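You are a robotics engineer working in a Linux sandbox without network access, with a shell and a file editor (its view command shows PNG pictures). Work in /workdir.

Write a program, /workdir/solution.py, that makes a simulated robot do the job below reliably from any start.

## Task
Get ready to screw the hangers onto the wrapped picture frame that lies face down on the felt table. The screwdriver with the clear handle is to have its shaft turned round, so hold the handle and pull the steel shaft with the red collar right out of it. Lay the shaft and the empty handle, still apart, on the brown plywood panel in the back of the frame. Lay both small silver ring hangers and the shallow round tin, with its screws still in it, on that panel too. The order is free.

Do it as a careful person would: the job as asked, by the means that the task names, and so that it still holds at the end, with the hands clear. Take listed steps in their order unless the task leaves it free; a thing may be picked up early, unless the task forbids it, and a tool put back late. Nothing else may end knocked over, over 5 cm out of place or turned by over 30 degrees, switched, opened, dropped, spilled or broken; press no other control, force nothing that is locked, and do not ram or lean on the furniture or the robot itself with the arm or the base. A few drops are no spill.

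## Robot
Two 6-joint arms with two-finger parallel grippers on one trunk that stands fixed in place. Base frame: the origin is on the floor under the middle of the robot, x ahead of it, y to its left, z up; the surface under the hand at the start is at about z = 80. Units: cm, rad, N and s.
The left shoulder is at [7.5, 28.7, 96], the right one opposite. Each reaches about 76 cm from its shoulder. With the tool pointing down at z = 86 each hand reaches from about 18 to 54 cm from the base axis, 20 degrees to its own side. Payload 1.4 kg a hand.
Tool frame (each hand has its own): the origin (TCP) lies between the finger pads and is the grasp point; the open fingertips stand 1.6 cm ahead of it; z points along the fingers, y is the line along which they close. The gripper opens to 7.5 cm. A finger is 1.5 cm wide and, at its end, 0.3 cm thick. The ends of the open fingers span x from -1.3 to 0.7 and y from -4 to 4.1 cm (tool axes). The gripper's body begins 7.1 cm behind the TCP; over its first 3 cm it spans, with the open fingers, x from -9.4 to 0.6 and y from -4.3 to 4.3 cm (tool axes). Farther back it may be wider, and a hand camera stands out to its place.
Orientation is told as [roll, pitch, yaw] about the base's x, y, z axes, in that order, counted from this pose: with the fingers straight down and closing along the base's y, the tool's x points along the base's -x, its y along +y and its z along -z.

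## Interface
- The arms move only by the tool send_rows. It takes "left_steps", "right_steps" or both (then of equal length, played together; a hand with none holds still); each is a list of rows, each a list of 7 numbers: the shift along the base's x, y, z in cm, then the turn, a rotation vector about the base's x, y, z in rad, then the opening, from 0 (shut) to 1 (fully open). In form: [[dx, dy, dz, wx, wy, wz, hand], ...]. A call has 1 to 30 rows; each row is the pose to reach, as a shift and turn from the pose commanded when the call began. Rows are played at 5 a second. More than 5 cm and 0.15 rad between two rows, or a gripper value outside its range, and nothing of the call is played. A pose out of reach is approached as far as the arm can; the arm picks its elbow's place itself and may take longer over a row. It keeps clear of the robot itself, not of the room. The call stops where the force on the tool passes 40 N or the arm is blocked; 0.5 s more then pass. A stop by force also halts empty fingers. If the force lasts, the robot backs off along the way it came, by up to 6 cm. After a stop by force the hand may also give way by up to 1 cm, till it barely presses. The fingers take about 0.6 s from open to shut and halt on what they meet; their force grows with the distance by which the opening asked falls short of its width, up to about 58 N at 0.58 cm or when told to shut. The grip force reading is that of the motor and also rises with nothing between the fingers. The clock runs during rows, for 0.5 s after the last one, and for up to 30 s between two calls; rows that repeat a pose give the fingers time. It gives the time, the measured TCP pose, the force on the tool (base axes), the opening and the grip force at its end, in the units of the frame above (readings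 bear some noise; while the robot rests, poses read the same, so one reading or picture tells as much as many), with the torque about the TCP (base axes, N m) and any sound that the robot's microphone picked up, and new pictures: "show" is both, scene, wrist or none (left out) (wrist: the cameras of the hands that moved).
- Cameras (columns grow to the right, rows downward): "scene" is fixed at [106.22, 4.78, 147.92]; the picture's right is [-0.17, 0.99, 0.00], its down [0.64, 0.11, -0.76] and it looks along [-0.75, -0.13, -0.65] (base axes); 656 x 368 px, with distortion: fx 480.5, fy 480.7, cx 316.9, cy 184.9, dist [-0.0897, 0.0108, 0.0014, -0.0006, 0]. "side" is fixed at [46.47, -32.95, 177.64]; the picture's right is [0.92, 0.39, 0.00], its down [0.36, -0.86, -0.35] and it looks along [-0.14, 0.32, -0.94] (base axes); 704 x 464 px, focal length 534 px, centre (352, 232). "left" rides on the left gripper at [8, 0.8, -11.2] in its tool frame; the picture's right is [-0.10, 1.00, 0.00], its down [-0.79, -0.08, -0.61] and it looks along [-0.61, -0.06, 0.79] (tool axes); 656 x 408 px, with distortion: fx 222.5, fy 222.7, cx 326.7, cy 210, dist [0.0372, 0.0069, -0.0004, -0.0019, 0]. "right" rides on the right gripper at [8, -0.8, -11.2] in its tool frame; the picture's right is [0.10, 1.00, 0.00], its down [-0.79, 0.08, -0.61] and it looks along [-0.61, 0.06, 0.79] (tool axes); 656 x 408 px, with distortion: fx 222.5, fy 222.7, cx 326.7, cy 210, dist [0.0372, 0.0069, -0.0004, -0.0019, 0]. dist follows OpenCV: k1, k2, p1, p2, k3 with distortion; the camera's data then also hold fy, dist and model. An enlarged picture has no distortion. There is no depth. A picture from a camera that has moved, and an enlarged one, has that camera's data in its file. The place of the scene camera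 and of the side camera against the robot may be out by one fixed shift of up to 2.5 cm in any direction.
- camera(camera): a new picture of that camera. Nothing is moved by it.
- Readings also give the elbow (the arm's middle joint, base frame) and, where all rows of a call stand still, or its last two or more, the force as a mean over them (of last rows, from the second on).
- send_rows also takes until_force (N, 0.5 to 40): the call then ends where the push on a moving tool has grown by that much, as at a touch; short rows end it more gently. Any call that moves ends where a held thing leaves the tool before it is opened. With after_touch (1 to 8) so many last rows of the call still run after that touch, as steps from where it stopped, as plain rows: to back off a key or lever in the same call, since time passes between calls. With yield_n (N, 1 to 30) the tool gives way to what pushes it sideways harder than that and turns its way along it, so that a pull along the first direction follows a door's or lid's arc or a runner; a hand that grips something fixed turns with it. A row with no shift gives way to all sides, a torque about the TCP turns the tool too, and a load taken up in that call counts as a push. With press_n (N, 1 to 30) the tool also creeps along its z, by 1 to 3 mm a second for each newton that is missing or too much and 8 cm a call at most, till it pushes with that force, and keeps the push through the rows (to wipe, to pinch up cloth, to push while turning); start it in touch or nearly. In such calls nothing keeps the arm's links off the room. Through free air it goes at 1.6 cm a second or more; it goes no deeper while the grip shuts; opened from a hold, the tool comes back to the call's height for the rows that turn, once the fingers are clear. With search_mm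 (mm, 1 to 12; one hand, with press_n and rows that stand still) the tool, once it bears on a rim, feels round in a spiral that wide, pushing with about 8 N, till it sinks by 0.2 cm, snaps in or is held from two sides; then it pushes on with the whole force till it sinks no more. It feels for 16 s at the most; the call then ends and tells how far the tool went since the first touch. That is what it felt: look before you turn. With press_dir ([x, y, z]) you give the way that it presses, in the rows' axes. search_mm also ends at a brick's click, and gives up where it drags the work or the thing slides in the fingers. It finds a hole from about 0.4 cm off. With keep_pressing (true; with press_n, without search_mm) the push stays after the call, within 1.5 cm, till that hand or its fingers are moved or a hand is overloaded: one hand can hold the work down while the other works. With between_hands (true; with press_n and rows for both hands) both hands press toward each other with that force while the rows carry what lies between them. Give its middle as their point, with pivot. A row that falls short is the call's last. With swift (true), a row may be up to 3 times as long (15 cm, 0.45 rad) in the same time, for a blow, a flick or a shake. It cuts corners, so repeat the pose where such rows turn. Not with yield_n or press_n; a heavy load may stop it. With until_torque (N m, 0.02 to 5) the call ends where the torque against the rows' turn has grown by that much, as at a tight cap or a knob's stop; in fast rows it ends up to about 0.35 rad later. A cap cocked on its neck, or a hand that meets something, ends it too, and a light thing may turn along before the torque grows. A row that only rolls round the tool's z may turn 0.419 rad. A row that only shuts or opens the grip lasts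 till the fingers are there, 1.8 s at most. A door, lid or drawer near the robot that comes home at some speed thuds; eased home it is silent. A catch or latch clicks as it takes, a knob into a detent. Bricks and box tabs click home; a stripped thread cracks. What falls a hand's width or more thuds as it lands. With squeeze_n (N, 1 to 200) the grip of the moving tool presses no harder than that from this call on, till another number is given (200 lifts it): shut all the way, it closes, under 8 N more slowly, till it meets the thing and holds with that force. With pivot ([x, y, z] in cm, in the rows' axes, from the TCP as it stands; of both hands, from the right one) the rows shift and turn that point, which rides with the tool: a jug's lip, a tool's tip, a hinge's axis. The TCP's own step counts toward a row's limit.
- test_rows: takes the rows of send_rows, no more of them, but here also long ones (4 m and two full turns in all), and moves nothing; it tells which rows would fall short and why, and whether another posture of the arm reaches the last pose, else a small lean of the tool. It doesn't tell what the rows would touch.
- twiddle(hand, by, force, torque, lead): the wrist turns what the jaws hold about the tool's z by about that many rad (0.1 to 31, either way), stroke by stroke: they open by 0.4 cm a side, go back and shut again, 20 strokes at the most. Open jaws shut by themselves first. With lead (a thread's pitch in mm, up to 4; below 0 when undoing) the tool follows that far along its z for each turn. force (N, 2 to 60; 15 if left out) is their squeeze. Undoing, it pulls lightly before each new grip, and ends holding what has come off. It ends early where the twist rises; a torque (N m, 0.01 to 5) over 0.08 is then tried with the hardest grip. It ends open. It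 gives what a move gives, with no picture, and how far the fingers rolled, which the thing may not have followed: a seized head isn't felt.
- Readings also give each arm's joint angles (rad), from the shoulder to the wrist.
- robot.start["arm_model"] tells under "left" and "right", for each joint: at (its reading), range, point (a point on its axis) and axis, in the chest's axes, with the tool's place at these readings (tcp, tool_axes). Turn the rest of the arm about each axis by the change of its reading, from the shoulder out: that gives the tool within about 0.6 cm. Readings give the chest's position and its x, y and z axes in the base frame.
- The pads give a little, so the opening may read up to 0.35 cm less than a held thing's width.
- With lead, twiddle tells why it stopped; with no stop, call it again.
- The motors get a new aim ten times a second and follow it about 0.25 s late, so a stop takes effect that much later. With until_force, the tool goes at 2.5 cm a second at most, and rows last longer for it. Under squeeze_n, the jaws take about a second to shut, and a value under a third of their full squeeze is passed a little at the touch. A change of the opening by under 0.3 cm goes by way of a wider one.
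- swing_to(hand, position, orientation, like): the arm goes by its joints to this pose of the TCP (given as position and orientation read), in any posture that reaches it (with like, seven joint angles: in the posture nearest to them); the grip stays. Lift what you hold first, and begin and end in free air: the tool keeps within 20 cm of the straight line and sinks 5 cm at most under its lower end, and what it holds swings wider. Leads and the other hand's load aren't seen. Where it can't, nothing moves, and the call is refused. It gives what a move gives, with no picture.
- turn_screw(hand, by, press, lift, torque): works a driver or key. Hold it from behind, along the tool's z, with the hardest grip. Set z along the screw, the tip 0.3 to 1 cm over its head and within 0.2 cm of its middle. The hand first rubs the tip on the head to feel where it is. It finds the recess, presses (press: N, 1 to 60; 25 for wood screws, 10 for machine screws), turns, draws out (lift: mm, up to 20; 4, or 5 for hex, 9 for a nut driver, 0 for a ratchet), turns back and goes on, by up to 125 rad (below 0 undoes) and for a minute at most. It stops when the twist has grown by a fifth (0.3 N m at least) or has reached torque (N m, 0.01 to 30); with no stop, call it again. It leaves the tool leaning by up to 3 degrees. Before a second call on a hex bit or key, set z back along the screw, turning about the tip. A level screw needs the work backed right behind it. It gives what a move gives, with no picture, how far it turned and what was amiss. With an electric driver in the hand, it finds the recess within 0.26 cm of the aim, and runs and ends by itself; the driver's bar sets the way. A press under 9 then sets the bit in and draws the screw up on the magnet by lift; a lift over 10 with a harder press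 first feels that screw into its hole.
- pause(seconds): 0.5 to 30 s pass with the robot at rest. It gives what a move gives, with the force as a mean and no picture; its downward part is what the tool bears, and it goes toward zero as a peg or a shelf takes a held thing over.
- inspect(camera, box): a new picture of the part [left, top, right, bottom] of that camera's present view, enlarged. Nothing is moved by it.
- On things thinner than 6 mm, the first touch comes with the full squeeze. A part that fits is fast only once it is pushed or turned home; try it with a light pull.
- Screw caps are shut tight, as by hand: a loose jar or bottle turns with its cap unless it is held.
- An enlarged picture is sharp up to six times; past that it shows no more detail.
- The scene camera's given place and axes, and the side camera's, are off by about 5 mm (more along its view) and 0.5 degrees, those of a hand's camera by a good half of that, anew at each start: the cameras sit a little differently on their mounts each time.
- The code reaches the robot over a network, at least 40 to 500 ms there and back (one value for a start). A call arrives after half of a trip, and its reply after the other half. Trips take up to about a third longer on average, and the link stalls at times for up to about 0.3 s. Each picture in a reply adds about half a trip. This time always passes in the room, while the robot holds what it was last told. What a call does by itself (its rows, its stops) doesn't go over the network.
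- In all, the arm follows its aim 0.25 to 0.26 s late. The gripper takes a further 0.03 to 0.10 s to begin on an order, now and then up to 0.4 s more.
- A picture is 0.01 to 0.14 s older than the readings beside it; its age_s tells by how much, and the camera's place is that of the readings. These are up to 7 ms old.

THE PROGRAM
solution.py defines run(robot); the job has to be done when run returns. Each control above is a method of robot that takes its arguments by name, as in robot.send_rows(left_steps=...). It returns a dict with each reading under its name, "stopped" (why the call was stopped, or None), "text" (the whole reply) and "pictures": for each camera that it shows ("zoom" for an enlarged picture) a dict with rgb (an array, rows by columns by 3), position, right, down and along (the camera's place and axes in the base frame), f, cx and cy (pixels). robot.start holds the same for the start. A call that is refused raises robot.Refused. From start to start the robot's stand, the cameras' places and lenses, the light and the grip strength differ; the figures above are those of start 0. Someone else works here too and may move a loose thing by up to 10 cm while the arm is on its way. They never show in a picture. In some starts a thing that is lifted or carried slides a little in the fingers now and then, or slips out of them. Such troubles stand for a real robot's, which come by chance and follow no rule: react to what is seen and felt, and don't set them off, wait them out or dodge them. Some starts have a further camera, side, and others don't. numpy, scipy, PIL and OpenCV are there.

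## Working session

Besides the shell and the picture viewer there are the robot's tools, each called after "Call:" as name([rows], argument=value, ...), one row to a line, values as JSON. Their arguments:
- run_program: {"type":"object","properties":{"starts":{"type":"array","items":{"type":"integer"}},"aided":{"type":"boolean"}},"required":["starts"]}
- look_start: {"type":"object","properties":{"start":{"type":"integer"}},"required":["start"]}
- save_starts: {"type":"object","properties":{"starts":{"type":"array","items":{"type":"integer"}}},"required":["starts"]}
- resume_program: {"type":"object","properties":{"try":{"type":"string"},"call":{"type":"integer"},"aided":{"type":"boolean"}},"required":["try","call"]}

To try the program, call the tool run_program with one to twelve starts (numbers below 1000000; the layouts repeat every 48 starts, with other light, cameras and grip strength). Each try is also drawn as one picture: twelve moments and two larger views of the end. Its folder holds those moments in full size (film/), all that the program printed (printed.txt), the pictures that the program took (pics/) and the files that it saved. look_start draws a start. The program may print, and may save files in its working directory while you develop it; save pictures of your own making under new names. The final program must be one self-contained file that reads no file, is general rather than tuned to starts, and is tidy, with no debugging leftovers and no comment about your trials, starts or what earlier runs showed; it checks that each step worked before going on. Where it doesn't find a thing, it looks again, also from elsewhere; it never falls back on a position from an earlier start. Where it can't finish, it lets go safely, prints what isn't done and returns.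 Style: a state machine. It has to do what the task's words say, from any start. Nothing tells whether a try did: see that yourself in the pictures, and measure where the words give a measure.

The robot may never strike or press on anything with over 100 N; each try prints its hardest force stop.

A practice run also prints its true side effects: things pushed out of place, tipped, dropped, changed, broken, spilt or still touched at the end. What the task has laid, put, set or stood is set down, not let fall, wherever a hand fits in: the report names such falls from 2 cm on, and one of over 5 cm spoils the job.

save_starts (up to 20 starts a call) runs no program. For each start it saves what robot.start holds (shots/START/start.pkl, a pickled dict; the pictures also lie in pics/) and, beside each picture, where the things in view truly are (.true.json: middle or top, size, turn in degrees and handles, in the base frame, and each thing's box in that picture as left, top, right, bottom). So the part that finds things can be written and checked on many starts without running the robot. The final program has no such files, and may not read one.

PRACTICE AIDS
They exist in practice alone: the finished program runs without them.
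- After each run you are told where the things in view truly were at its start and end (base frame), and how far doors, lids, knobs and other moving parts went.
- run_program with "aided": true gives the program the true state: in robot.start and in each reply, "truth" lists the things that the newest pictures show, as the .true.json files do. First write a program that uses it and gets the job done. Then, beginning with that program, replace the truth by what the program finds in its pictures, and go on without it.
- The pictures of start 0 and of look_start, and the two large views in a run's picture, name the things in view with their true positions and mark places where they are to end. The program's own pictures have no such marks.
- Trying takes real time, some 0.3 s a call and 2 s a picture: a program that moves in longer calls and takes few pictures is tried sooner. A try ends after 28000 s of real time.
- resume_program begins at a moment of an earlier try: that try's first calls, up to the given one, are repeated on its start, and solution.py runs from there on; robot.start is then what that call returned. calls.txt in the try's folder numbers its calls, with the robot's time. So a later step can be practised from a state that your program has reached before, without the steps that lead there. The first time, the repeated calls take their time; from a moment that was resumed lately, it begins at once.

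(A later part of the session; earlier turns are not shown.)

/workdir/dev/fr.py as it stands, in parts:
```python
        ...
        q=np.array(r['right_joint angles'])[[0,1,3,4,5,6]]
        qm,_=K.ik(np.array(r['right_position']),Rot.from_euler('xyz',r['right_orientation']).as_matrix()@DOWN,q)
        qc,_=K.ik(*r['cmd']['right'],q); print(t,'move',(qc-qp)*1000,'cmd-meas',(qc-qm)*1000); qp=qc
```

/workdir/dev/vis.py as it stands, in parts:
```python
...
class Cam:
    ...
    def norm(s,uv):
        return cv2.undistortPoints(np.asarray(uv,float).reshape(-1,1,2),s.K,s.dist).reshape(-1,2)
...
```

View /workdir/view/a.png

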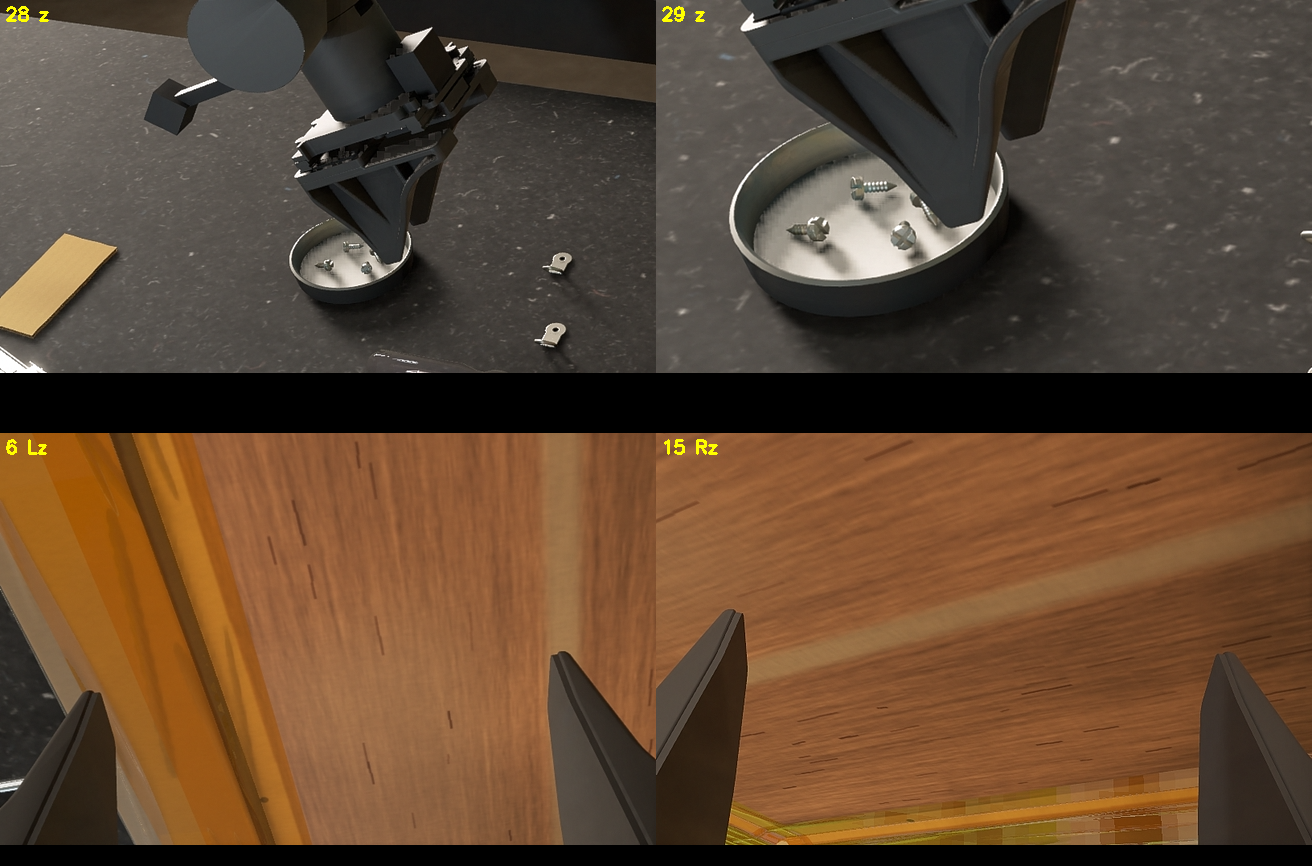

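```bash
cd /workdir; mkdir -p src; cat > src/a_geom.py <<'E'
import cv2
import numpy as np
from scipy.optimize import least_squares
from scipy.spatial import cKDTree
from scipy.spatial.transform import Rotation

HANDS = ("left", "right")
UP = np.array([0.0, 0.0, 1.0])
DOWN = np.diag([-1.0, 1.0, -1.0])
TABLE = 80.0    # the felt's height in the map; the calibration ties the arms to it


# ---------------------------------------------------------------- geometry

def turn(vector):
    return Rotation.from_rotvec(vector).as_matrix()


def turn_vector(matrix):
    return Rotation.from_matrix(matrix).as_rotvec()


def unit(v):
    return v / np.linalg.norm(v)


def wrap(degrees):
    return (degrees + 180.0) % 360.0 - 180.0


def heading(yaw):
    return np.array([np.cos(np.radians(yaw)), np.sin(np.radians(yaw)), 0.0])


def bearing(v):
    return float(np.degrees(np.arctan2(v[1], v[0])))


def attitude(yaw, lean=0.0, roll=0.0):
    """Tool axes: fingers down, leaned ahead, rolled to the left, then yawed (degrees)."""
    return Rotation.from_euler("yxz", [-lean, roll, yaw], degrees=True).as_matrix() @ DOWN


def read_pose(reply, hand):
    axes = Rotation.from_euler("xyz", reply[hand + "_orientation"]).as_matrix() @ DOWN
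    return np.array(reply[hand + "_position"], float), axes


def shifted(pose, twist):
    return pose[0] + twist[:3], turn(twist[3:]) @ pose[1]


def twist_between(a, b):
    return np.r_[b[0] - a[0], turn_vector(b[1] @ a[1].T)]


class Kinematics:
    """Closed-form inverse kinematics of one arm, built from the robot's own arm model."""

    def __init__(self, model, chest):
        used = [0, 1, 3, 4, 5, 6]
        points = np.array(model["point"])[used] + chest
        axes = np.array(model["axis"])[used]
        home = (np.array(model["tcp"]) + chest,
                Rotation.from_matrix(np.array(model["tool_axes"]).T).as_matrix())
        wrist = points[5] + axes[5] * ((points[4] - points[5]) @ axes[5])
        self.base = np.r_[points[0, :2], points[1, 2]]
        self.shoulder = np.linalg.norm(points[1] - self.base)
        self.links = np.linalg.norm(np.diff([*points[1:4], wrist], axis=0), axis=1)
        self.wrist = home[1].T @ (wrist - home[0])
        angles, jacobian, _ = self.solve(home)
        signs = np.sign(np.sum(jacobian[3:].T * axes, axis=1))
        ends = np.array(model["range"])[used] - np.array(model["at"])[used, None]
        self.limits = np.sort(angles[:, None] + signs[:, None] * ends, axis=1)

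    def solve(self, pose):
        """Joint angles, Jacobian and the reach to spare (cm) at a tool pose."""
        p, axes = pose
        upper, fore, hand = self.links
        wrist = p + axes @ self.wrist
        azimuth = bearing(wrist - self.base)
        out = heading(azimuth)
        side = np.cross(UP, out)
        link = unit(axes[:, 2] - side * (axes[:, 2] @ side))
        shoulder = self.base + self.shoulder * out
        knuckle = wrist - hand * link
        span = np.linalg.norm(knuckle - shoulder)
        rise = np.arctan2(knuckle[2] - shoulder[2], (knuckle - shoulder) @ out)
        a = rise + np.arccos(np.clip((upper**2 + span**2 - fore**2) / (2 * upper * span), -1, 1))
        b = rise - np.arccos(np.clip((fore**2 + span**2 - upper**2) / (2 * fore * span), -1, 1))
        c = np.arctan2(link @ out, -link[2]) - np.pi / 2
        elbow = shoulder + upper * (np.cos(a) * out + np.sin(a) * UP)
        pivot = np.cross(link, side)
        angles = np.array([np.radians(azimuth), -a, a - b, b - c,
                           np.arcsin(np.clip(axes[:, 2] @ side, -1, 1)),
                           np.arctan2(axes[:, 1] @ pivot, -axes[:, 0] @ pivot)])
        spins = np.array([UP, side, side, side, pivot, axes[:, 2]])
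        places = np.array([self.base, shoulder, elbow, knuckle, wrist, wrist])
        return angles, np.vstack([np.cross(spins, p - places).T, spins.T]), upper + fore - span

    def reaches(self, pose, spare=1.0, margin=0.06):
        angles, _, left_over = self.solve(pose)
        return bool(left_over >= spare and np.all(angles > self.limits[:, 0] + margin)
                    and np.all(angles < self.limits[:, 1] - margin))

E
cat > src/b_view.py <<'E'

# ---------------------------------------------------------------- pictures

class View:
    """One hand camera picture, with the best known pose of the tool that carried it."""

    def __init__(self, picture, hand, reading, opening):
        self.rgb = np.ascontiguousarray(picture["rgb"][..., :3])
        self.hand, self.reading = hand, reading
        self.lens = np.array([[picture["f"], 0, picture["cx"] - 0.5],
                              [0, picture.get("fy", picture["f"]), picture["cy"] - 0.5], [0, 0, 1.0]])
        self.dist = np.array(picture.get("dist", np.zeros(5)), float)
        axes = Rotation.from_matrix(np.array([picture[k] for k in ("right", "down", "along")]).T)
        self.mount = (reading[1].T @ (np.array(picture["position"]) - reading[0]),
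                      reading[1].T @ axes.as_matrix())
        self.place(reading)
        self.clear = self.beside_gripper(opening)
        self.layers = {}

    def place(self, pose):
        self.pose = pose
        self.eye, self.axes = pose[0] + pose[1] @ self.mount[0], pose[1] @ self.mount[1]

    def project(self, points):
        """Pixels of points; points that the lens cannot see land far outside the picture."""
        q = (points - self.eye) @ self.axes
        depth = np.maximum(q[..., 2], 1e-3)
        x, y = q[..., 0] / depth, q[..., 1] / depth
        seen = x * x + y * y < 6.0
        x, y = np.where(seen, x, 2.4), np.where(seen, y, 2.4)
        r2 = x * x + y * y
        k1, k2, p1, p2, k3 = self.dist
        gain = 1 + r2 * (k1 + r2 * (k2 + r2 * k3))
        u = x * gain + 2 * p1 * x * y + p2 * (r2 + 2 * x * x)
        v = y * gain + 2 * p2 * x * y + p1 * (r2 + 2 * y * y)
        return np.stack([u * self.lens[0, 0] + self.lens[0, 2], v * self.lens[1, 1] + self.lens[1, 2]], -1)

    def rays(self, pixels):
        flat = cv2.undistortPoints(np.asarray(pixels, float).reshape(-1, 1, 2), self.lens, self.dist)
        return np.c_[flat[:, 0], np.ones(len(flat))] @ self.axes.T

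    def on_plane(self, pixels, z):
        rays = self.rays(pixels)
        return self.eye + rays * ((z - self.eye[2]) / rays[:, 2])[:, None]

    def beside_gripper(self, opening):
        """Mask of the pixels that the gripper itself leaves free."""
        mask = np.ones(self.rgb.shape[:2], np.uint8)
        parts = [[(x, y, z) for x in (-9.0, 0.9) for y in (-5.0, 5.0) for z in (-6.3, -10.0)]]
        for s in (-1, 1):
            inner = opening / 2 - 0.35
            parts.append([(x, s * (inner + y), 2.0) for x in (-1.2, 0.9) for y in (0, 1.0)]
                         + [(x, s * (inner + y), z) for x in (-5.0, 1.0) for y in (0, 3.8) for z in (-6.6, -8.5)])
        for part in parts:
            corners = self.project(self.pose[0] + np.array(part) @ self.pose[1].T)
            cv2.fillConvexPoly(mask, cv2.convexHull(corners.astype(np.int32)), 0)
        mask[:3], mask[-2:], mask[:, :2], mask[:, -2:] = 0, 0, 0, 0
        return mask

    def grain(self, points):
        """The length that a pixel covers on a level surface at these points."""
        offset = points - self.eye
        distance = np.linalg.norm(offset, axis=-1)
        return (offset @ self.axes[:, 2]) / self.lens[0, 0] * np.sqrt(distance / np.abs(offset[..., 2]))

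    def sample(self, image, points):
        """The image's values at an array of points (rows x columns x 3), and where they count."""
        pixels = self.project(points).astype(np.float32)
        return (cv2.remap(image, pixels, None, cv2.INTER_LINEAR),
                cv2.remap(self.clear, pixels, None, cv2.INTER_NEAREST) > 0)


def level_grid(low, high, step, z):
    x, y = np.meshgrid(np.arange(low[0], high[0], step), np.arange(low[1], high[1], step), indexing="ij")
    return np.stack([x, y, np.full_like(x, z)], -1)


def warmth(rgb):
    """High on wood and orange film, near zero on felt and steel."""
    logs = np.log(rgb.astype(np.float32) + 12)
    return logs[..., 0] - logs[..., 2]


# ---------------------------------------------------------------- calibration on the felt

def felt_features(view):
    """Specks of the felt: their pixels and descriptors, taken from a top-down warp."""
    step = 0.07
    centre = view.eye + 8 * heading(bearing(view.axes[:, 2]))
    radius = min(30.0, 8 + 1.5 * (view.eye[2] - TABLE))
    grid = level_grid(centre - radius, centre + radius, step, TABLE)
    image, seen = view.sample(view.rgb, grid)
    grey = np.log(cv2.cvtColor(image, cv2.COLOR_RGB2GRAY).astype(np.float32) + 8)
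    grey = np.clip((grey - cv2.GaussianBlur(grey, (0, 0), 10)) * 200 + 100, 0, 255).astype(np.uint8)
    usable = seen & (view.grain(grid) < 0.24) & (warmth(cv2.blur(image, (9, 9))) < 0.4)
    mask = cv2.erode(usable.astype(np.uint8), np.ones((11, 11), np.uint8))
    keys, descriptors = cv2.SIFT_create(contrastThreshold=0.015).detectAndCompute(grey, mask)
    if len(keys) < 10:
        return np.zeros((0, 2)), np.zeros((0, 128), np.float32)
    best = np.argsort([-k.response for k in keys])[:2500]
    spots = np.array([keys[i].pt[::-1] for i in best]) - 0.25
    return view.project(grid[0, 0] + np.c_[spots * step, np.zeros(len(spots))]), descriptors[best]


def match_specks(spots_a, marks_a, spots_b, marks_b, radius):
    """Index pairs of specks that look alike, lie near each other and agree on one plane."""
    none = np.zeros(0, int), np.zeros(0, int)
    if min(len(spots_a), len(spots_b)) < 20:
        return none
    near = cKDTree(spots_a[:, :2]).sparse_distance_matrix(
        cKDTree(spots_b[:, :2]), radius, output_type="ndarray")
    allowed = np.zeros((len(spots_a), len(spots_b)), np.uint8)
    allowed[near["i"], near["j"]] = 1
    pairs = [(m.queryIdx, m.trainIdx) for m in cv2.BFMatcher().match(marks_a, marks_b, allowed)
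             if m.distance < 240]
    if len(pairs) < 25:
        return none
    a, b = np.array(pairs).T
    _, fits = cv2.findHomography(spots_a[a, :2], spots_b[b, :2], cv2.USAC_MAGSAC, 0.12, maxIters=10000)
    if fits is None or fits.sum() < 25:
        return none
    return a[fits.ravel() > 0], b[fits.ravel() > 0]


class Calibration:
    """Learns how the true tool poses differ from the readings by watching the felt.

    Per arm the error is linear in joint offsets, joint sag, the camera's seat and the arm's seat.
    """

    PRIOR = np.r_[[0.015] * 3, [0.04] * 3, [0.01] * 6, [0.3] * 3, [0.015] * 3, [0.1] * 3, [0.002] * 3]
    NOISE = np.r_[[0.07] * 3, [0.002] * 3]

    def __init__(self, kinematics):
        self.kinematics = kinematics
        self.weights = {hand: np.zeros(len(self.PRIOR)) for hand in HANDS}
        self.lift = 0.0
        self.fixes = []
        self.spots, self.marks = np.zeros((0, 3)), np.zeros((0, 128), np.float32)

    def basis(self, hand, pose):
        jacobian = self.kinematics[hand].solve(pose)[1]
        seat = np.eye(6)
        seat[:3, 3:] = np.cross(np.eye(3), pose[0] - self.kinematics[hand].base).T
        return np.hstack([jacobian, jacobian * jacobian[2] / 30, np.kron(np.eye(2), pose[1]), seat]) * self.PRIOR

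    def error(self, hand, reading):
        return self.basis(hand, reading) @ self.weights[hand] + np.r_[0, 0, self.lift, 0, 0, 0]

    def refit(self, free_map=False):
        """Least squares over all fixes; returns the shift, turn and scale that the map is off by."""
        n = len(self.PRIOR)
        rows, errors = [], []
        for hand, reading, pose in self.fixes:
            row = np.zeros((6, 2 * n + 5))
            row[:, HANDS.index(hand) * n:][:, :n] = self.basis(hand, reading)
            row[2, 2 * n] = 0.5
            if free_map:
                arm = pose[0] - TABLE * UP
                row[:, -4:] = np.array([[10, 0, 0, 0, 0, 0], [0, 10, 0, 0, 0, 0],
                                        [*np.cross(UP, arm), *UP], [*arm, 0, 0, 0]]).T
            rows.append(row / self.NOISE[:, None])
            errors.append(twist_between(reading, pose) / self.NOISE)
        rows, errors = np.vstack(rows), np.concatenate(errors)
        trust = np.ones(len(errors))
        for _ in range(4):
            x = np.linalg.solve((rows.T * trust) @ rows + np.eye(2 * n + 5), (rows.T * trust) @ errors)
            trust = 1 / (1 + ((errors - rows @ x) / 3) ** 2)
        self.weights = {hand: x[i * n:(i + 1) * n] for i, hand in enumerate(HANDS)}
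        self.lift = 0.5 * x[2 * n]
        return np.r_[10 * x[-4:-2], 0], x[-2], x[-1]

    def build(self, views):
        """Bundle adjustment of the survey; returns the hands whose pictures tied in."""
        found = [felt_features(view) for view in views]
        spots = [v.on_plane(f[0], TABLE) if len(f[0]) else np.zeros((0, 3)) for v, f in zip(views, found)]
        ties = []
        for i in range(len(views)):
            for j in range(i):
                a, b = match_specks(spots[i], found[i][1], spots[j], found[j][1], 7.0)
                if len(a):
                    some = np.random.default_rng(0).permutation(len(a))[:60]
                    ties.append((i, j, found[i][0][a[some]], found[j][0][b[some]]))
        ties = self.adjust(views, ties)
        tied = sorted({k for tie in ties for k in tie[:2]})
        if not tied:
            return []
        for _ in range(3):
            self.fixes = [(views[k].hand, views[k].reading, views[k].pose) for k in tied]
            shift, spin, scale = self.refit(free_map=True)
            for view in (views[k] for k in tied):
                eye = TABLE * UP + turn(-spin * UP) @ (view.eye - TABLE * UP) / (1 + scale) - shift
                axes = turn(-spin * UP) @ view.pose[1]
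                view.place((eye - axes @ view.mount[0], axes))
        self.fixes = [(views[k].hand, views[k].reading, views[k].pose) for k in tied]
        self.refit()
        for k, view in enumerate(views):
            if k not in tied:
                view.place(shifted(view.reading, self.error(view.hand, view.reading)))
        self.spots = np.vstack([views[k].on_plane(found[k][0], TABLE) for k in tied])
        self.marks = np.vstack([found[k][1] for k in tied])
        return [views[k].hand for k in tied]

    @staticmethod
    def adjust(views, ties):
        """Moves the views till the tied specks coincide; returns the ties that then hold."""
        def misfit(tie, twists):
            i, j, pixels_i, pixels_j = tie
            views[i].place(shifted(views[i].reading, twists[:6]))
            views[j].place(shifted(views[j].reading, twists[6:]))
            return np.r_[views[j].project(views[i].on_plane(pixels_i, TABLE)) - pixels_j,
                         views[i].project(views[j].on_plane(pixels_j, TABLE)) - pixels_i].ravel()

        x = np.zeros(6 * len(views))
        pull = np.tile(np.r_[[1 / 1.5] * 3, [1 / 0.08] * 3], len(views)) ** 2
        for soft in (30, 10, 3, 1, 0.5, 0.5, 0.5):
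            normal, gradient, sizes = np.diag(pull), pull * x, []
            for tie in ties:
                at = np.r_[6 * tie[0]:6 * tie[0] + 6, 6 * tie[1]:6 * tie[1] + 6]
                gap = misfit(tie, x[at])
                slope = np.array([misfit(tie, x[at] + d) - gap for d in 1e-5 * np.eye(12)]) / 1e-5
                weighted = slope * (4 / (1 + (gap / soft) ** 2))
                normal[np.ix_(at, at)] += weighted @ slope.T
                gradient[at] += weighted @ gap
                sizes.append(np.median(np.abs(gap)))
            x -= np.linalg.solve(normal, gradient)
        for k, view in enumerate(views):
            view.place(shifted(view.reading, x[6 * k:6 * k + 6]))
        return [tie for tie, size in zip(ties, sizes) if size < 0.7]

    def locate(self, view, learn=True):
        """Places a new view by the error model and, where it shows felt, by the specks."""
        guess = shifted(view.reading, self.error(view.hand, view.reading))
        view.place(guess)
        if not learn or not len(self.spots):
            return False
        pixels, marks = felt_features(view)
        if not len(pixels):
            return False
        a, b = match_specks(view.on_plane(pixels, TABLE), marks, self.spots, self.marks, 1.5)
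        if len(a) < 50:
            return False

        def misfit(twist):
            view.place(shifted(guess, twist))
            return np.r_[(view.project(self.spots[b]) - pixels[a]).ravel(), 0.3 * twist / self.NOISE]

        twist = least_squares(misfit, np.zeros(6), loss="soft_l1", f_scale=0.5, x_scale=self.NOISE).x
        if np.max(np.abs(twist / self.NOISE)) > 15:
            view.place(guess)
            return False
        view.place(shifted(guess, twist))
        self.fixes.append((view.hand, view.reading, view.pose))
        self.refit()
        return True

E
cat > dev/off.py <<'E'
import pickle,sys,glob,time,json
for f in sorted(glob.glob('/workdir/src/*.py')): exec(compile(open(f).read(),f,'exec'))
np.set_printoptions(precision=2,suppress=True,linewidth=170)
def load(path):
    st,log=pickle.load(open(path,'rb'))
    K={h:Kinematics(st['arm_model'][h],np.array(st['chest position'])) for h in HANDS}
    return st,log,K
def mk(r,h,key=None): return View(r['pictures'][key or h],h,read_pose(r,h),r[h+'_grip_width'])
def mosaic(views,low,high,step,z,med=True):
    g=level_grid(low,high,step,z); acc=np.zeros(g.shape); W=np.zeros(g.shape[:2])+1e-12
    for v in views:
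        im,ok=v.sample(v.rgb,g); w=ok/np.maximum(v.grain(g),.01)**4; acc+=im*w[...,None]; W+=w
    return (acc/W[...,None]).astype(np.uint8)
def show(im,name='a'): cv2.imwrite('/workdir/view/%s.png'%name,im[:,:,::-1] if im.ndim==3 else im)
E
cat > dev/t1.py <<'E'
exec(open('dev/off.py').read())
for n in (1,2,6,7):
    st,log,K=load(f'runs/004_start{n}/log.pkl')
    V=[mk(st,h) for h in HANDS]+[mk(r,'left' if t=='L' else 'right') for t,r in log[:14] if t in 'LR']
    if n==1:
        for v in V[:4]:
            a,J,sp=K[v.hand].solve(v.reading); print(a,sp)
        print(K['left'].limits.T,K['right'].limits.T,K['right'].links,K['right'].wrist)
    t=time.time(); C=Calibration(K); tied=C.build(V); print(n,'tied',len(tied),len(V),'t %.1f'%(time.time()-t),'lift %.2f'%C.lift)
    res=np.array([twist_between(shifted(r,C.error(h,r)),p) for h,r,p in C.fixes]); print(' rms',res[:,:3].std(0),np.degrees(res[:,3:].std(0)))
    for h in HANDS: w=C.weights[h]*C.PRIOR; print(' ',h,np.degrees(w[:6]),np.degrees(w[6:12]),w[12:15],np.degrees(w[15:18]))
    for t,r in log[14:]:
        if t=='R':
            v=mk(r,'right'); g=shifted(v.reading,C.error('right',v.reading)); t0=time.time(); ok=C.locate(v); d=twist_between(g,v.pose); print('  new',ok,d[:3],np.degrees(d[3:]),'%.1f'%(time.time()-t0),'err',twist_between(v.reading,v.pose)[:3]); V.append(v)
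    pickle.dump((V,C),open(f'dev/cal{n}.pkl','wb'))
    if n==1:
        m=mosaic(V[:-2],(20,-50),(80,50),0.1,80); o=V[-1].rgb.copy(); o[V[-1].clear==0,1]+=50; o2=V[2].rgb.copy(); o2[V[2].clear==0,1]+=50
        show(np.vstack([m,cv2.resize(np.hstack([o,o2]),(1000,311))]))
E
python3 dev/t1.py
```

```text
[-0.45 -1.45  1.31  1.71 -0.   -0.44] 10.74973038158813
[ 0.49 -1.38  1.23  1.72  0.01  0.49] 9.486116847194914
[-0.09 -1.49  1.45  1.53 -0.01  0.17] 13.012875885572882
[-0.4  -1.24  1.52  0.71 -0.49 -0.63] 14.226328427072929
[[-3.02 -3.11 -0.21 -1.3  -1.54 -2.06]
 [ 2.58  0.49  2.81  1.78  1.54  2.06]] [[-2.58 -3.11 -0.2  -1.3  -1.54 -2.06]
 [ 3.02  0.49  2.81  1.78  1.54  2.06]] [26.4  25.22  7.39] [ -4.4   -0.   -16.63]
1 tied 13 15 t 9.1 lift 0.54
 rms [0.04 0.05 0.03] [0.15 0.06 0.11]
  left [-1.61 -0.28  0.04 -3.59  1.19  3.62] [ 0.   -0.29 -0.19  0.09 -0.46 -0.13] [ 0.76  0.2  -0.16] [-0.06  0.33  0.38]
  right [-0.45  0.05  0.31 -0.64 -2.86 -0.6 ] [ 0.   -0.16 -0.25 -0.21 -0.39 -0.43] [-0.    0.09  0.1 ] [ 0.1  -0.   -0.14]
  new True [-0.03  0.23 -0.09] [-0.07  0.02  0.36] 0.6 err [ 0.5  -0.67  0.21]
  new True [-0.01  0.25  0.04] [-0.01  0.06  0.18] 0.5 err [ 0.34 -0.78  0.  ]
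2 tied 14 15 t 7.8 lift 0.45
 rms [0.08 0.05 0.06] [0.14 0.17 0.13]
  left [ 0.68  0.48  0.56 -1.25 -1.95  2.43] [ 0.    0.29 -0.51 -0.11 -0.49 -0.56] [ 0.24 -0.14 -0.06] [0.35 0.29 0.43]
  right [-0.41 -0.23  0.47 -1.01  1.38 -1.81] [ 0.   -0.25 -0.24 -0.45 -0.24 -0.44] [ 0.13 -0.06 -0.14] [ 0.16  0.17 -0.22]
  new True [-0.05  0.15 -0.08] [0.02 0.02 0.34] 0.4 err [-0.28 -0.1   0.18]
  new True [0.   0.19 0.07] [-0.03  0.06  0.16] 0.4 err [ 0.35 -0.07  0.39]
6 tied 13 15 t 7.8 lift -0.08
 rms [0.05 0.04 0.05] [0.23 0.1  0.1 ]
  left [-1.04 -0.88  0.49  0.35  2.75 -2.95] [ 0.   -0.38 -0.17 -0.33 -0.1  -0.28] [-0.36 -0.04  0.03] [ 0.08  0.11 -0.39]
  right [-1.05 -0.03  0.17  1.84  1.49  2.51] [ 0.   -0.21 -0.15 -0.73 -0.5  -0.36] [ 0.5  -0.02 -0.17] [-0.    0.29  0.36]
  new True [-0.06  0.13 -0.05] [-0.06 -0.09  0.27] 0.5 err [-1.25 -0.6  -0.5 ]
  new True [-0.04  0.1   0.03] [-0.09  0.07  0.11] 0.5 err [-0.88 -1.22 -0.12]
7 tied 13 15 t 8.4 lift 0.30
 rms [0.03 0.05 0.05] [0.29 0.11 0.11]
  left [-0.45 -0.25  0.13 -0.13  1.49  0.78] [ 0.   -0.46 -0.15 -0.2  -0.48 -0.18] [ 0.05 -0.15 -0.09] [-0.03  0.21  0.2 ]
  right [ 0.01  0.34  0.11  0.09 -0.83 -1.47] [ 0.   -0.26 -0.14 -0.48 -0.45 -0.47] [ 0.25 -0.06  0.24] [ 0.35  0.29 -0.17]
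  new True [-0.03  0.16 -0.05] [-0.15 -0.01  0.39] 0.5 err [-0.23 -0.33 -0.38]
  new True [-0.03  0.25  0.06] [-0.15  0.06  0.15] 0.5 err [ 0.04 -0.14 -0.39]
```

View /workdir/view/a.png

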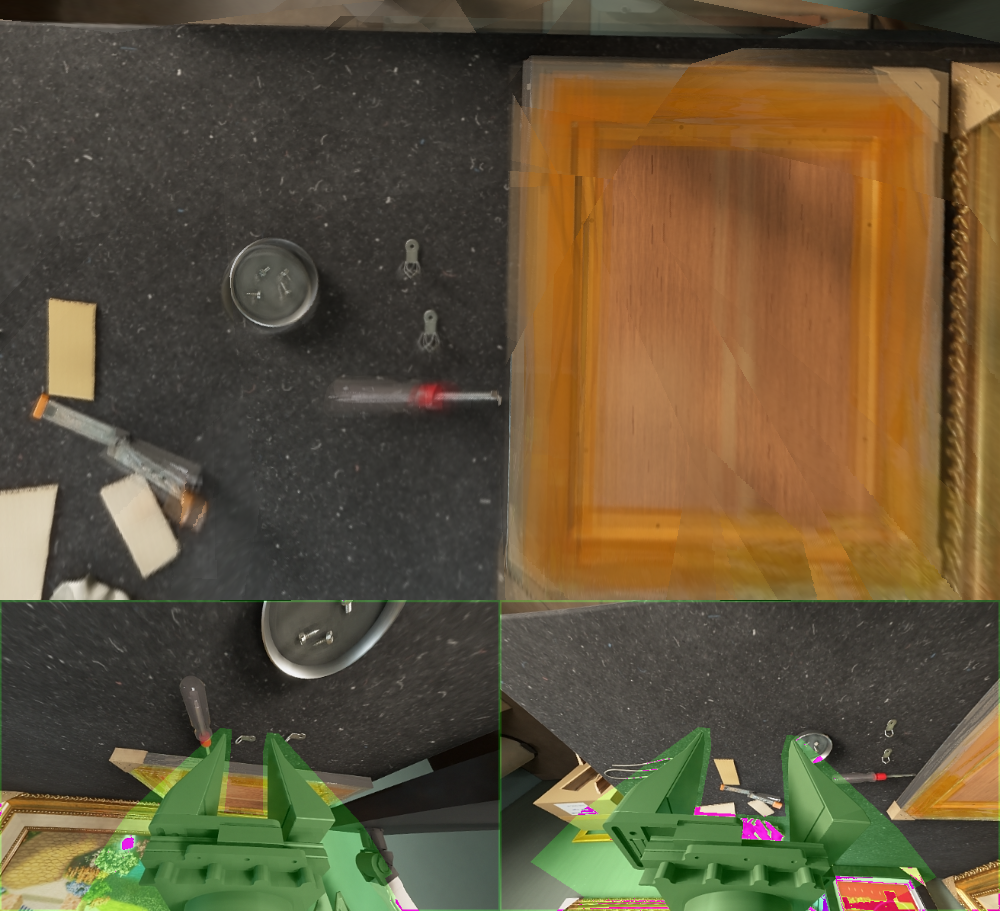

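```bash
cd /workdir; cat > dev/t2.py <<'E'
exec(open('dev/off.py').read())
from PIL import Image
def fixedview(p):
    d=json.load(open(p+'.json')); d['rgb']=np.array(Image.open(p+'.png').convert('RGB'))
    v=View(d,'right',(np.array([0,0,500.]),DOWN),0); v.clear[:]=1; return v
def gridded(v,low,high,step,z,sp=0.5):
    g=level_grid(low,high,step,z); im,_=v.sample(v.rgb,g); im=im.copy()
    for x in np.arange(np.ceil(low[0]),high[0],sp):
        i=int(round((x-low[0])/step)); 
        if i<im.shape[0]: im[i,::4]=(0,255,0); cv2.putText(im,'%.1f'%x,(0,i),0,0.35,(255,255,0))
    for y in np.arange(np.ceil(low[1]),high[1],sp):
        j=int(round((y-low[1])/step))
        if j<im.shape[1]: im[::4,j]=(0,255,0); cv2.putText(im,'%.1f'%y,(j,10),0,0.35,(255,255,0))
    return im
if __name__=='__main__':
    P='runs/002_start0/pics/'
    a=gridded(fixedview(P+'002_zoom'),(45,-12.5),(49.5,-9),0.01,80.1)
    b=gridded(fixedview(P+'001_zoom'),(51,-22),(55.5,-2.5),0.02,81.15,1)
    c=gridded(fixedview(P+'004_zoom'),(37,-33),(48.25,-21),0.025,81.4,1)
    o=np.zeros((680,1000,3),np.uint8); o[:450,:350]=a; o[:c.shape[0],400:400+c.shape[1]]=c; o[455:455+b.shape[0],:b.shape[1]]=b; show(o)
E
python3 dev/t2.py
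```

```text
(no output)
```

View /workdir/view/a.png

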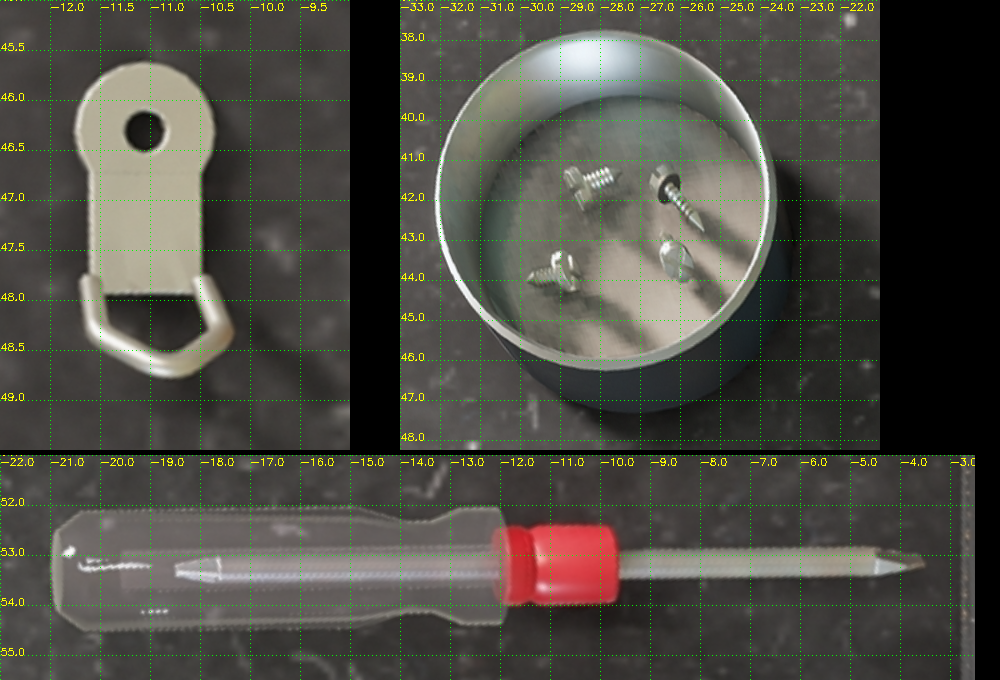

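```bash
cd /workdir; cat > dev/t3.py <<'E'
exec(open('dev/off.py').read())
st,log,K=load('runs/003_start0/log.pkl')
V=[];S=[];prev={h:K[h].solve(read_pose(st,h))[0] for h in HANDS}
for t,r in log:
    for h in HANDS:
        if h+'_position' not in r: continue
        p=read_pose(r,h); q=K[h].solve(p)[0]
        if t==h[0].upper() and h in r['pictures']:
            V.append(mk(r,h)); S.append(np.tanh((q-prev[h])/0.003))
        prev[h]=q
C=Calibration(K); C.build(V)
idx=[i for i,v in enumerate(V) if v.hand=='right']
for mode in (0,1,2):
    A=[];y=[]
    for i in idx:
        v=V[i]; J=K['right'].solve(v.reading)[1]; B=C.basis('right',v.reading)
        A.append(np.hstack([B]+([J*S[i]*0.003] if mode==1 else [])+([J*np.tanh(J[2]/2)*0.003] if mode==2 else []))/C.NOISE[:,None]); y.append(twist_between(v.reading,v.pose)/C.NOISE)
    e=[]
    for k in range(len(A)):
        a=np.vstack(A[:k]+A[k+1:]); b=np.concatenate(y[:k]+y[k+1:]); x=np.linalg.solve(a.T@a+np.eye(a.shape[1]),a.T@b); e.append((y[k]-A[k]@x)*C.NOISE)
    e=np.array(e); print(mode,e[:,:3].std(0),np.degrees(e[:,3:].std(0)),abs(e[:,:3]).max(0),x[24:]*3)
    if mode==0:
        for k,i in enumerate(idx): print(np.linalg.lstsq(K['right'].solve(V[i].reading)[1]/C.NOISE[:,None],e[k]/C.NOISE,rcond=None)[0]*1000,S[i].round(0))
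E
python3 dev/t3.py
```

```text
0 [0.05 0.08 0.06] [0.09 0.09 0.12] [0.09 0.16 0.15] []
[-3.54 -2.19  2.31 -1.14  1.6  -2.23] [ 1.  1. -1. -1.  1.  1.]
[ 0.41 -2.52  3.13 -2.36 -1.46  1.88] [ 1.  1. -1.  1. -0.  1.]
[ 4.73 -1.04  1.04 -1.77 -1.61  2.72] [-1.  1. -1.  1. -1. -1.]
[ 1.3  -2.95  4.64 -2.33 -1.9   1.33] [-1.  1. -1. -1. -0. -1.]
[-1.91  1.19 -2.33 -1.51  2.01 -1.56] [-1.  1.  1. -1. -1. -1.]
[-0.04  1.49  0.38  0.09  0.41 -0.21] [ 1. -1.  1. -1. -1.  1.]
[-1.86 -0.28  1.14 -0.63  1.38 -1.23] [ 1. -1.  1. -1. -1.  1.]
[-2.95 -0.42  0.03 -1.01  1.39 -1.5 ] [ 1.  1.  1. -1. -1.  1.]
[-2.22 -0.44 -0.04 -0.6   1.06 -1.91] [ 0.  1.  1. -1. -1. -0.]
[-0.11  1.74  0.49 -1.14  0.15 -0.41] [-0. -1. -1.  1.  1. -1.]
[-1.67  0.61  0.17 -0.4   0.94 -1.15] [ 1. -1.  1. -1. -1.  1.]
[ 3.39 -2.05  1.61 -0.29  0.32 -1.11] [-1.  1. -1.  1.  1. -1.]
[ 3.73 -0.76 -0.01 -0.18 -2.28  1.86] [-1.  0.  1. -1.  1. -1.]
[-3.43 -0.   -1.13 -0.05  1.98 -2.52] [ 1.  1. -1.  1. -1.  1.]
[-1.69 -0.83  0.21 -1.05  1.38 -1.44] [ 1.  1. -1.  1. -1.  1.]
[ 2.38  2.84 -1.89 -0.07  1.42 -1.1 ] [-1. -1.  1. -1.  1. -1.]
[ 4.09 -1.13 -0.76  1.26 -0.73  2.73] [-1. -1. -1.  1.  1. -1.]
[-0.58 -3.08 -0.53  1.61 -1.54  3.33] [ 1.  1. -1.  1.  1. -1.]
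[-1.13 -1.48 -2.64  2.34 -0.43  2.05] [ 1.  1.  1. -1.  0.  1.]
[-0.24  2.02 -0.79  1.37 -0.64  1.69] [ 1. -1. -1.  1. -1.  1.]
[ 1.53  0.17  0.63 -0.06  4.18 -0.88] [-1. -1.  1. -1. -1.  1.]
[-0.1  -1.44  1.36  0.5   2.62 -2.93] [-1.  1. -1.  1. -1.  1.]
[-4.02  2.13 -2.05  3.2   1.08  0.  ] [ 1.  1.  1. -1.  1. -1.]
[ 1.77  3.24 -1.12 -0.21 -4.1   1.79] [ 1.  1. -1.  1. -1. -1.]
[ 1.27 -0.79  3.41 -2.51 -4.41  0.47] [ 1.  1. -1. -1.  1. -1.]
[ 0.6   1.7  -0.53  0.19 -4.73 -0.02] [ 0.  1. -1.  0. -0.  0.]
[-1.21 -1.63  1.57 -1.48  0.02 -0.59] [-1. -1.  1.  1.  1.  1.]
1 [0.04 0.05 0.05] [0.1  0.08 0.09] [0.1  0.12 0.14] [-1.9  -0.83 -0.29 -0.16 -0.46 -0.47]
2 [0.05 0.09 0.06] [0.09 0.09 0.13] [0.1  0.18 0.14] [ 0.    0.   -0.28 -2.23 -1.37  0.97]
```

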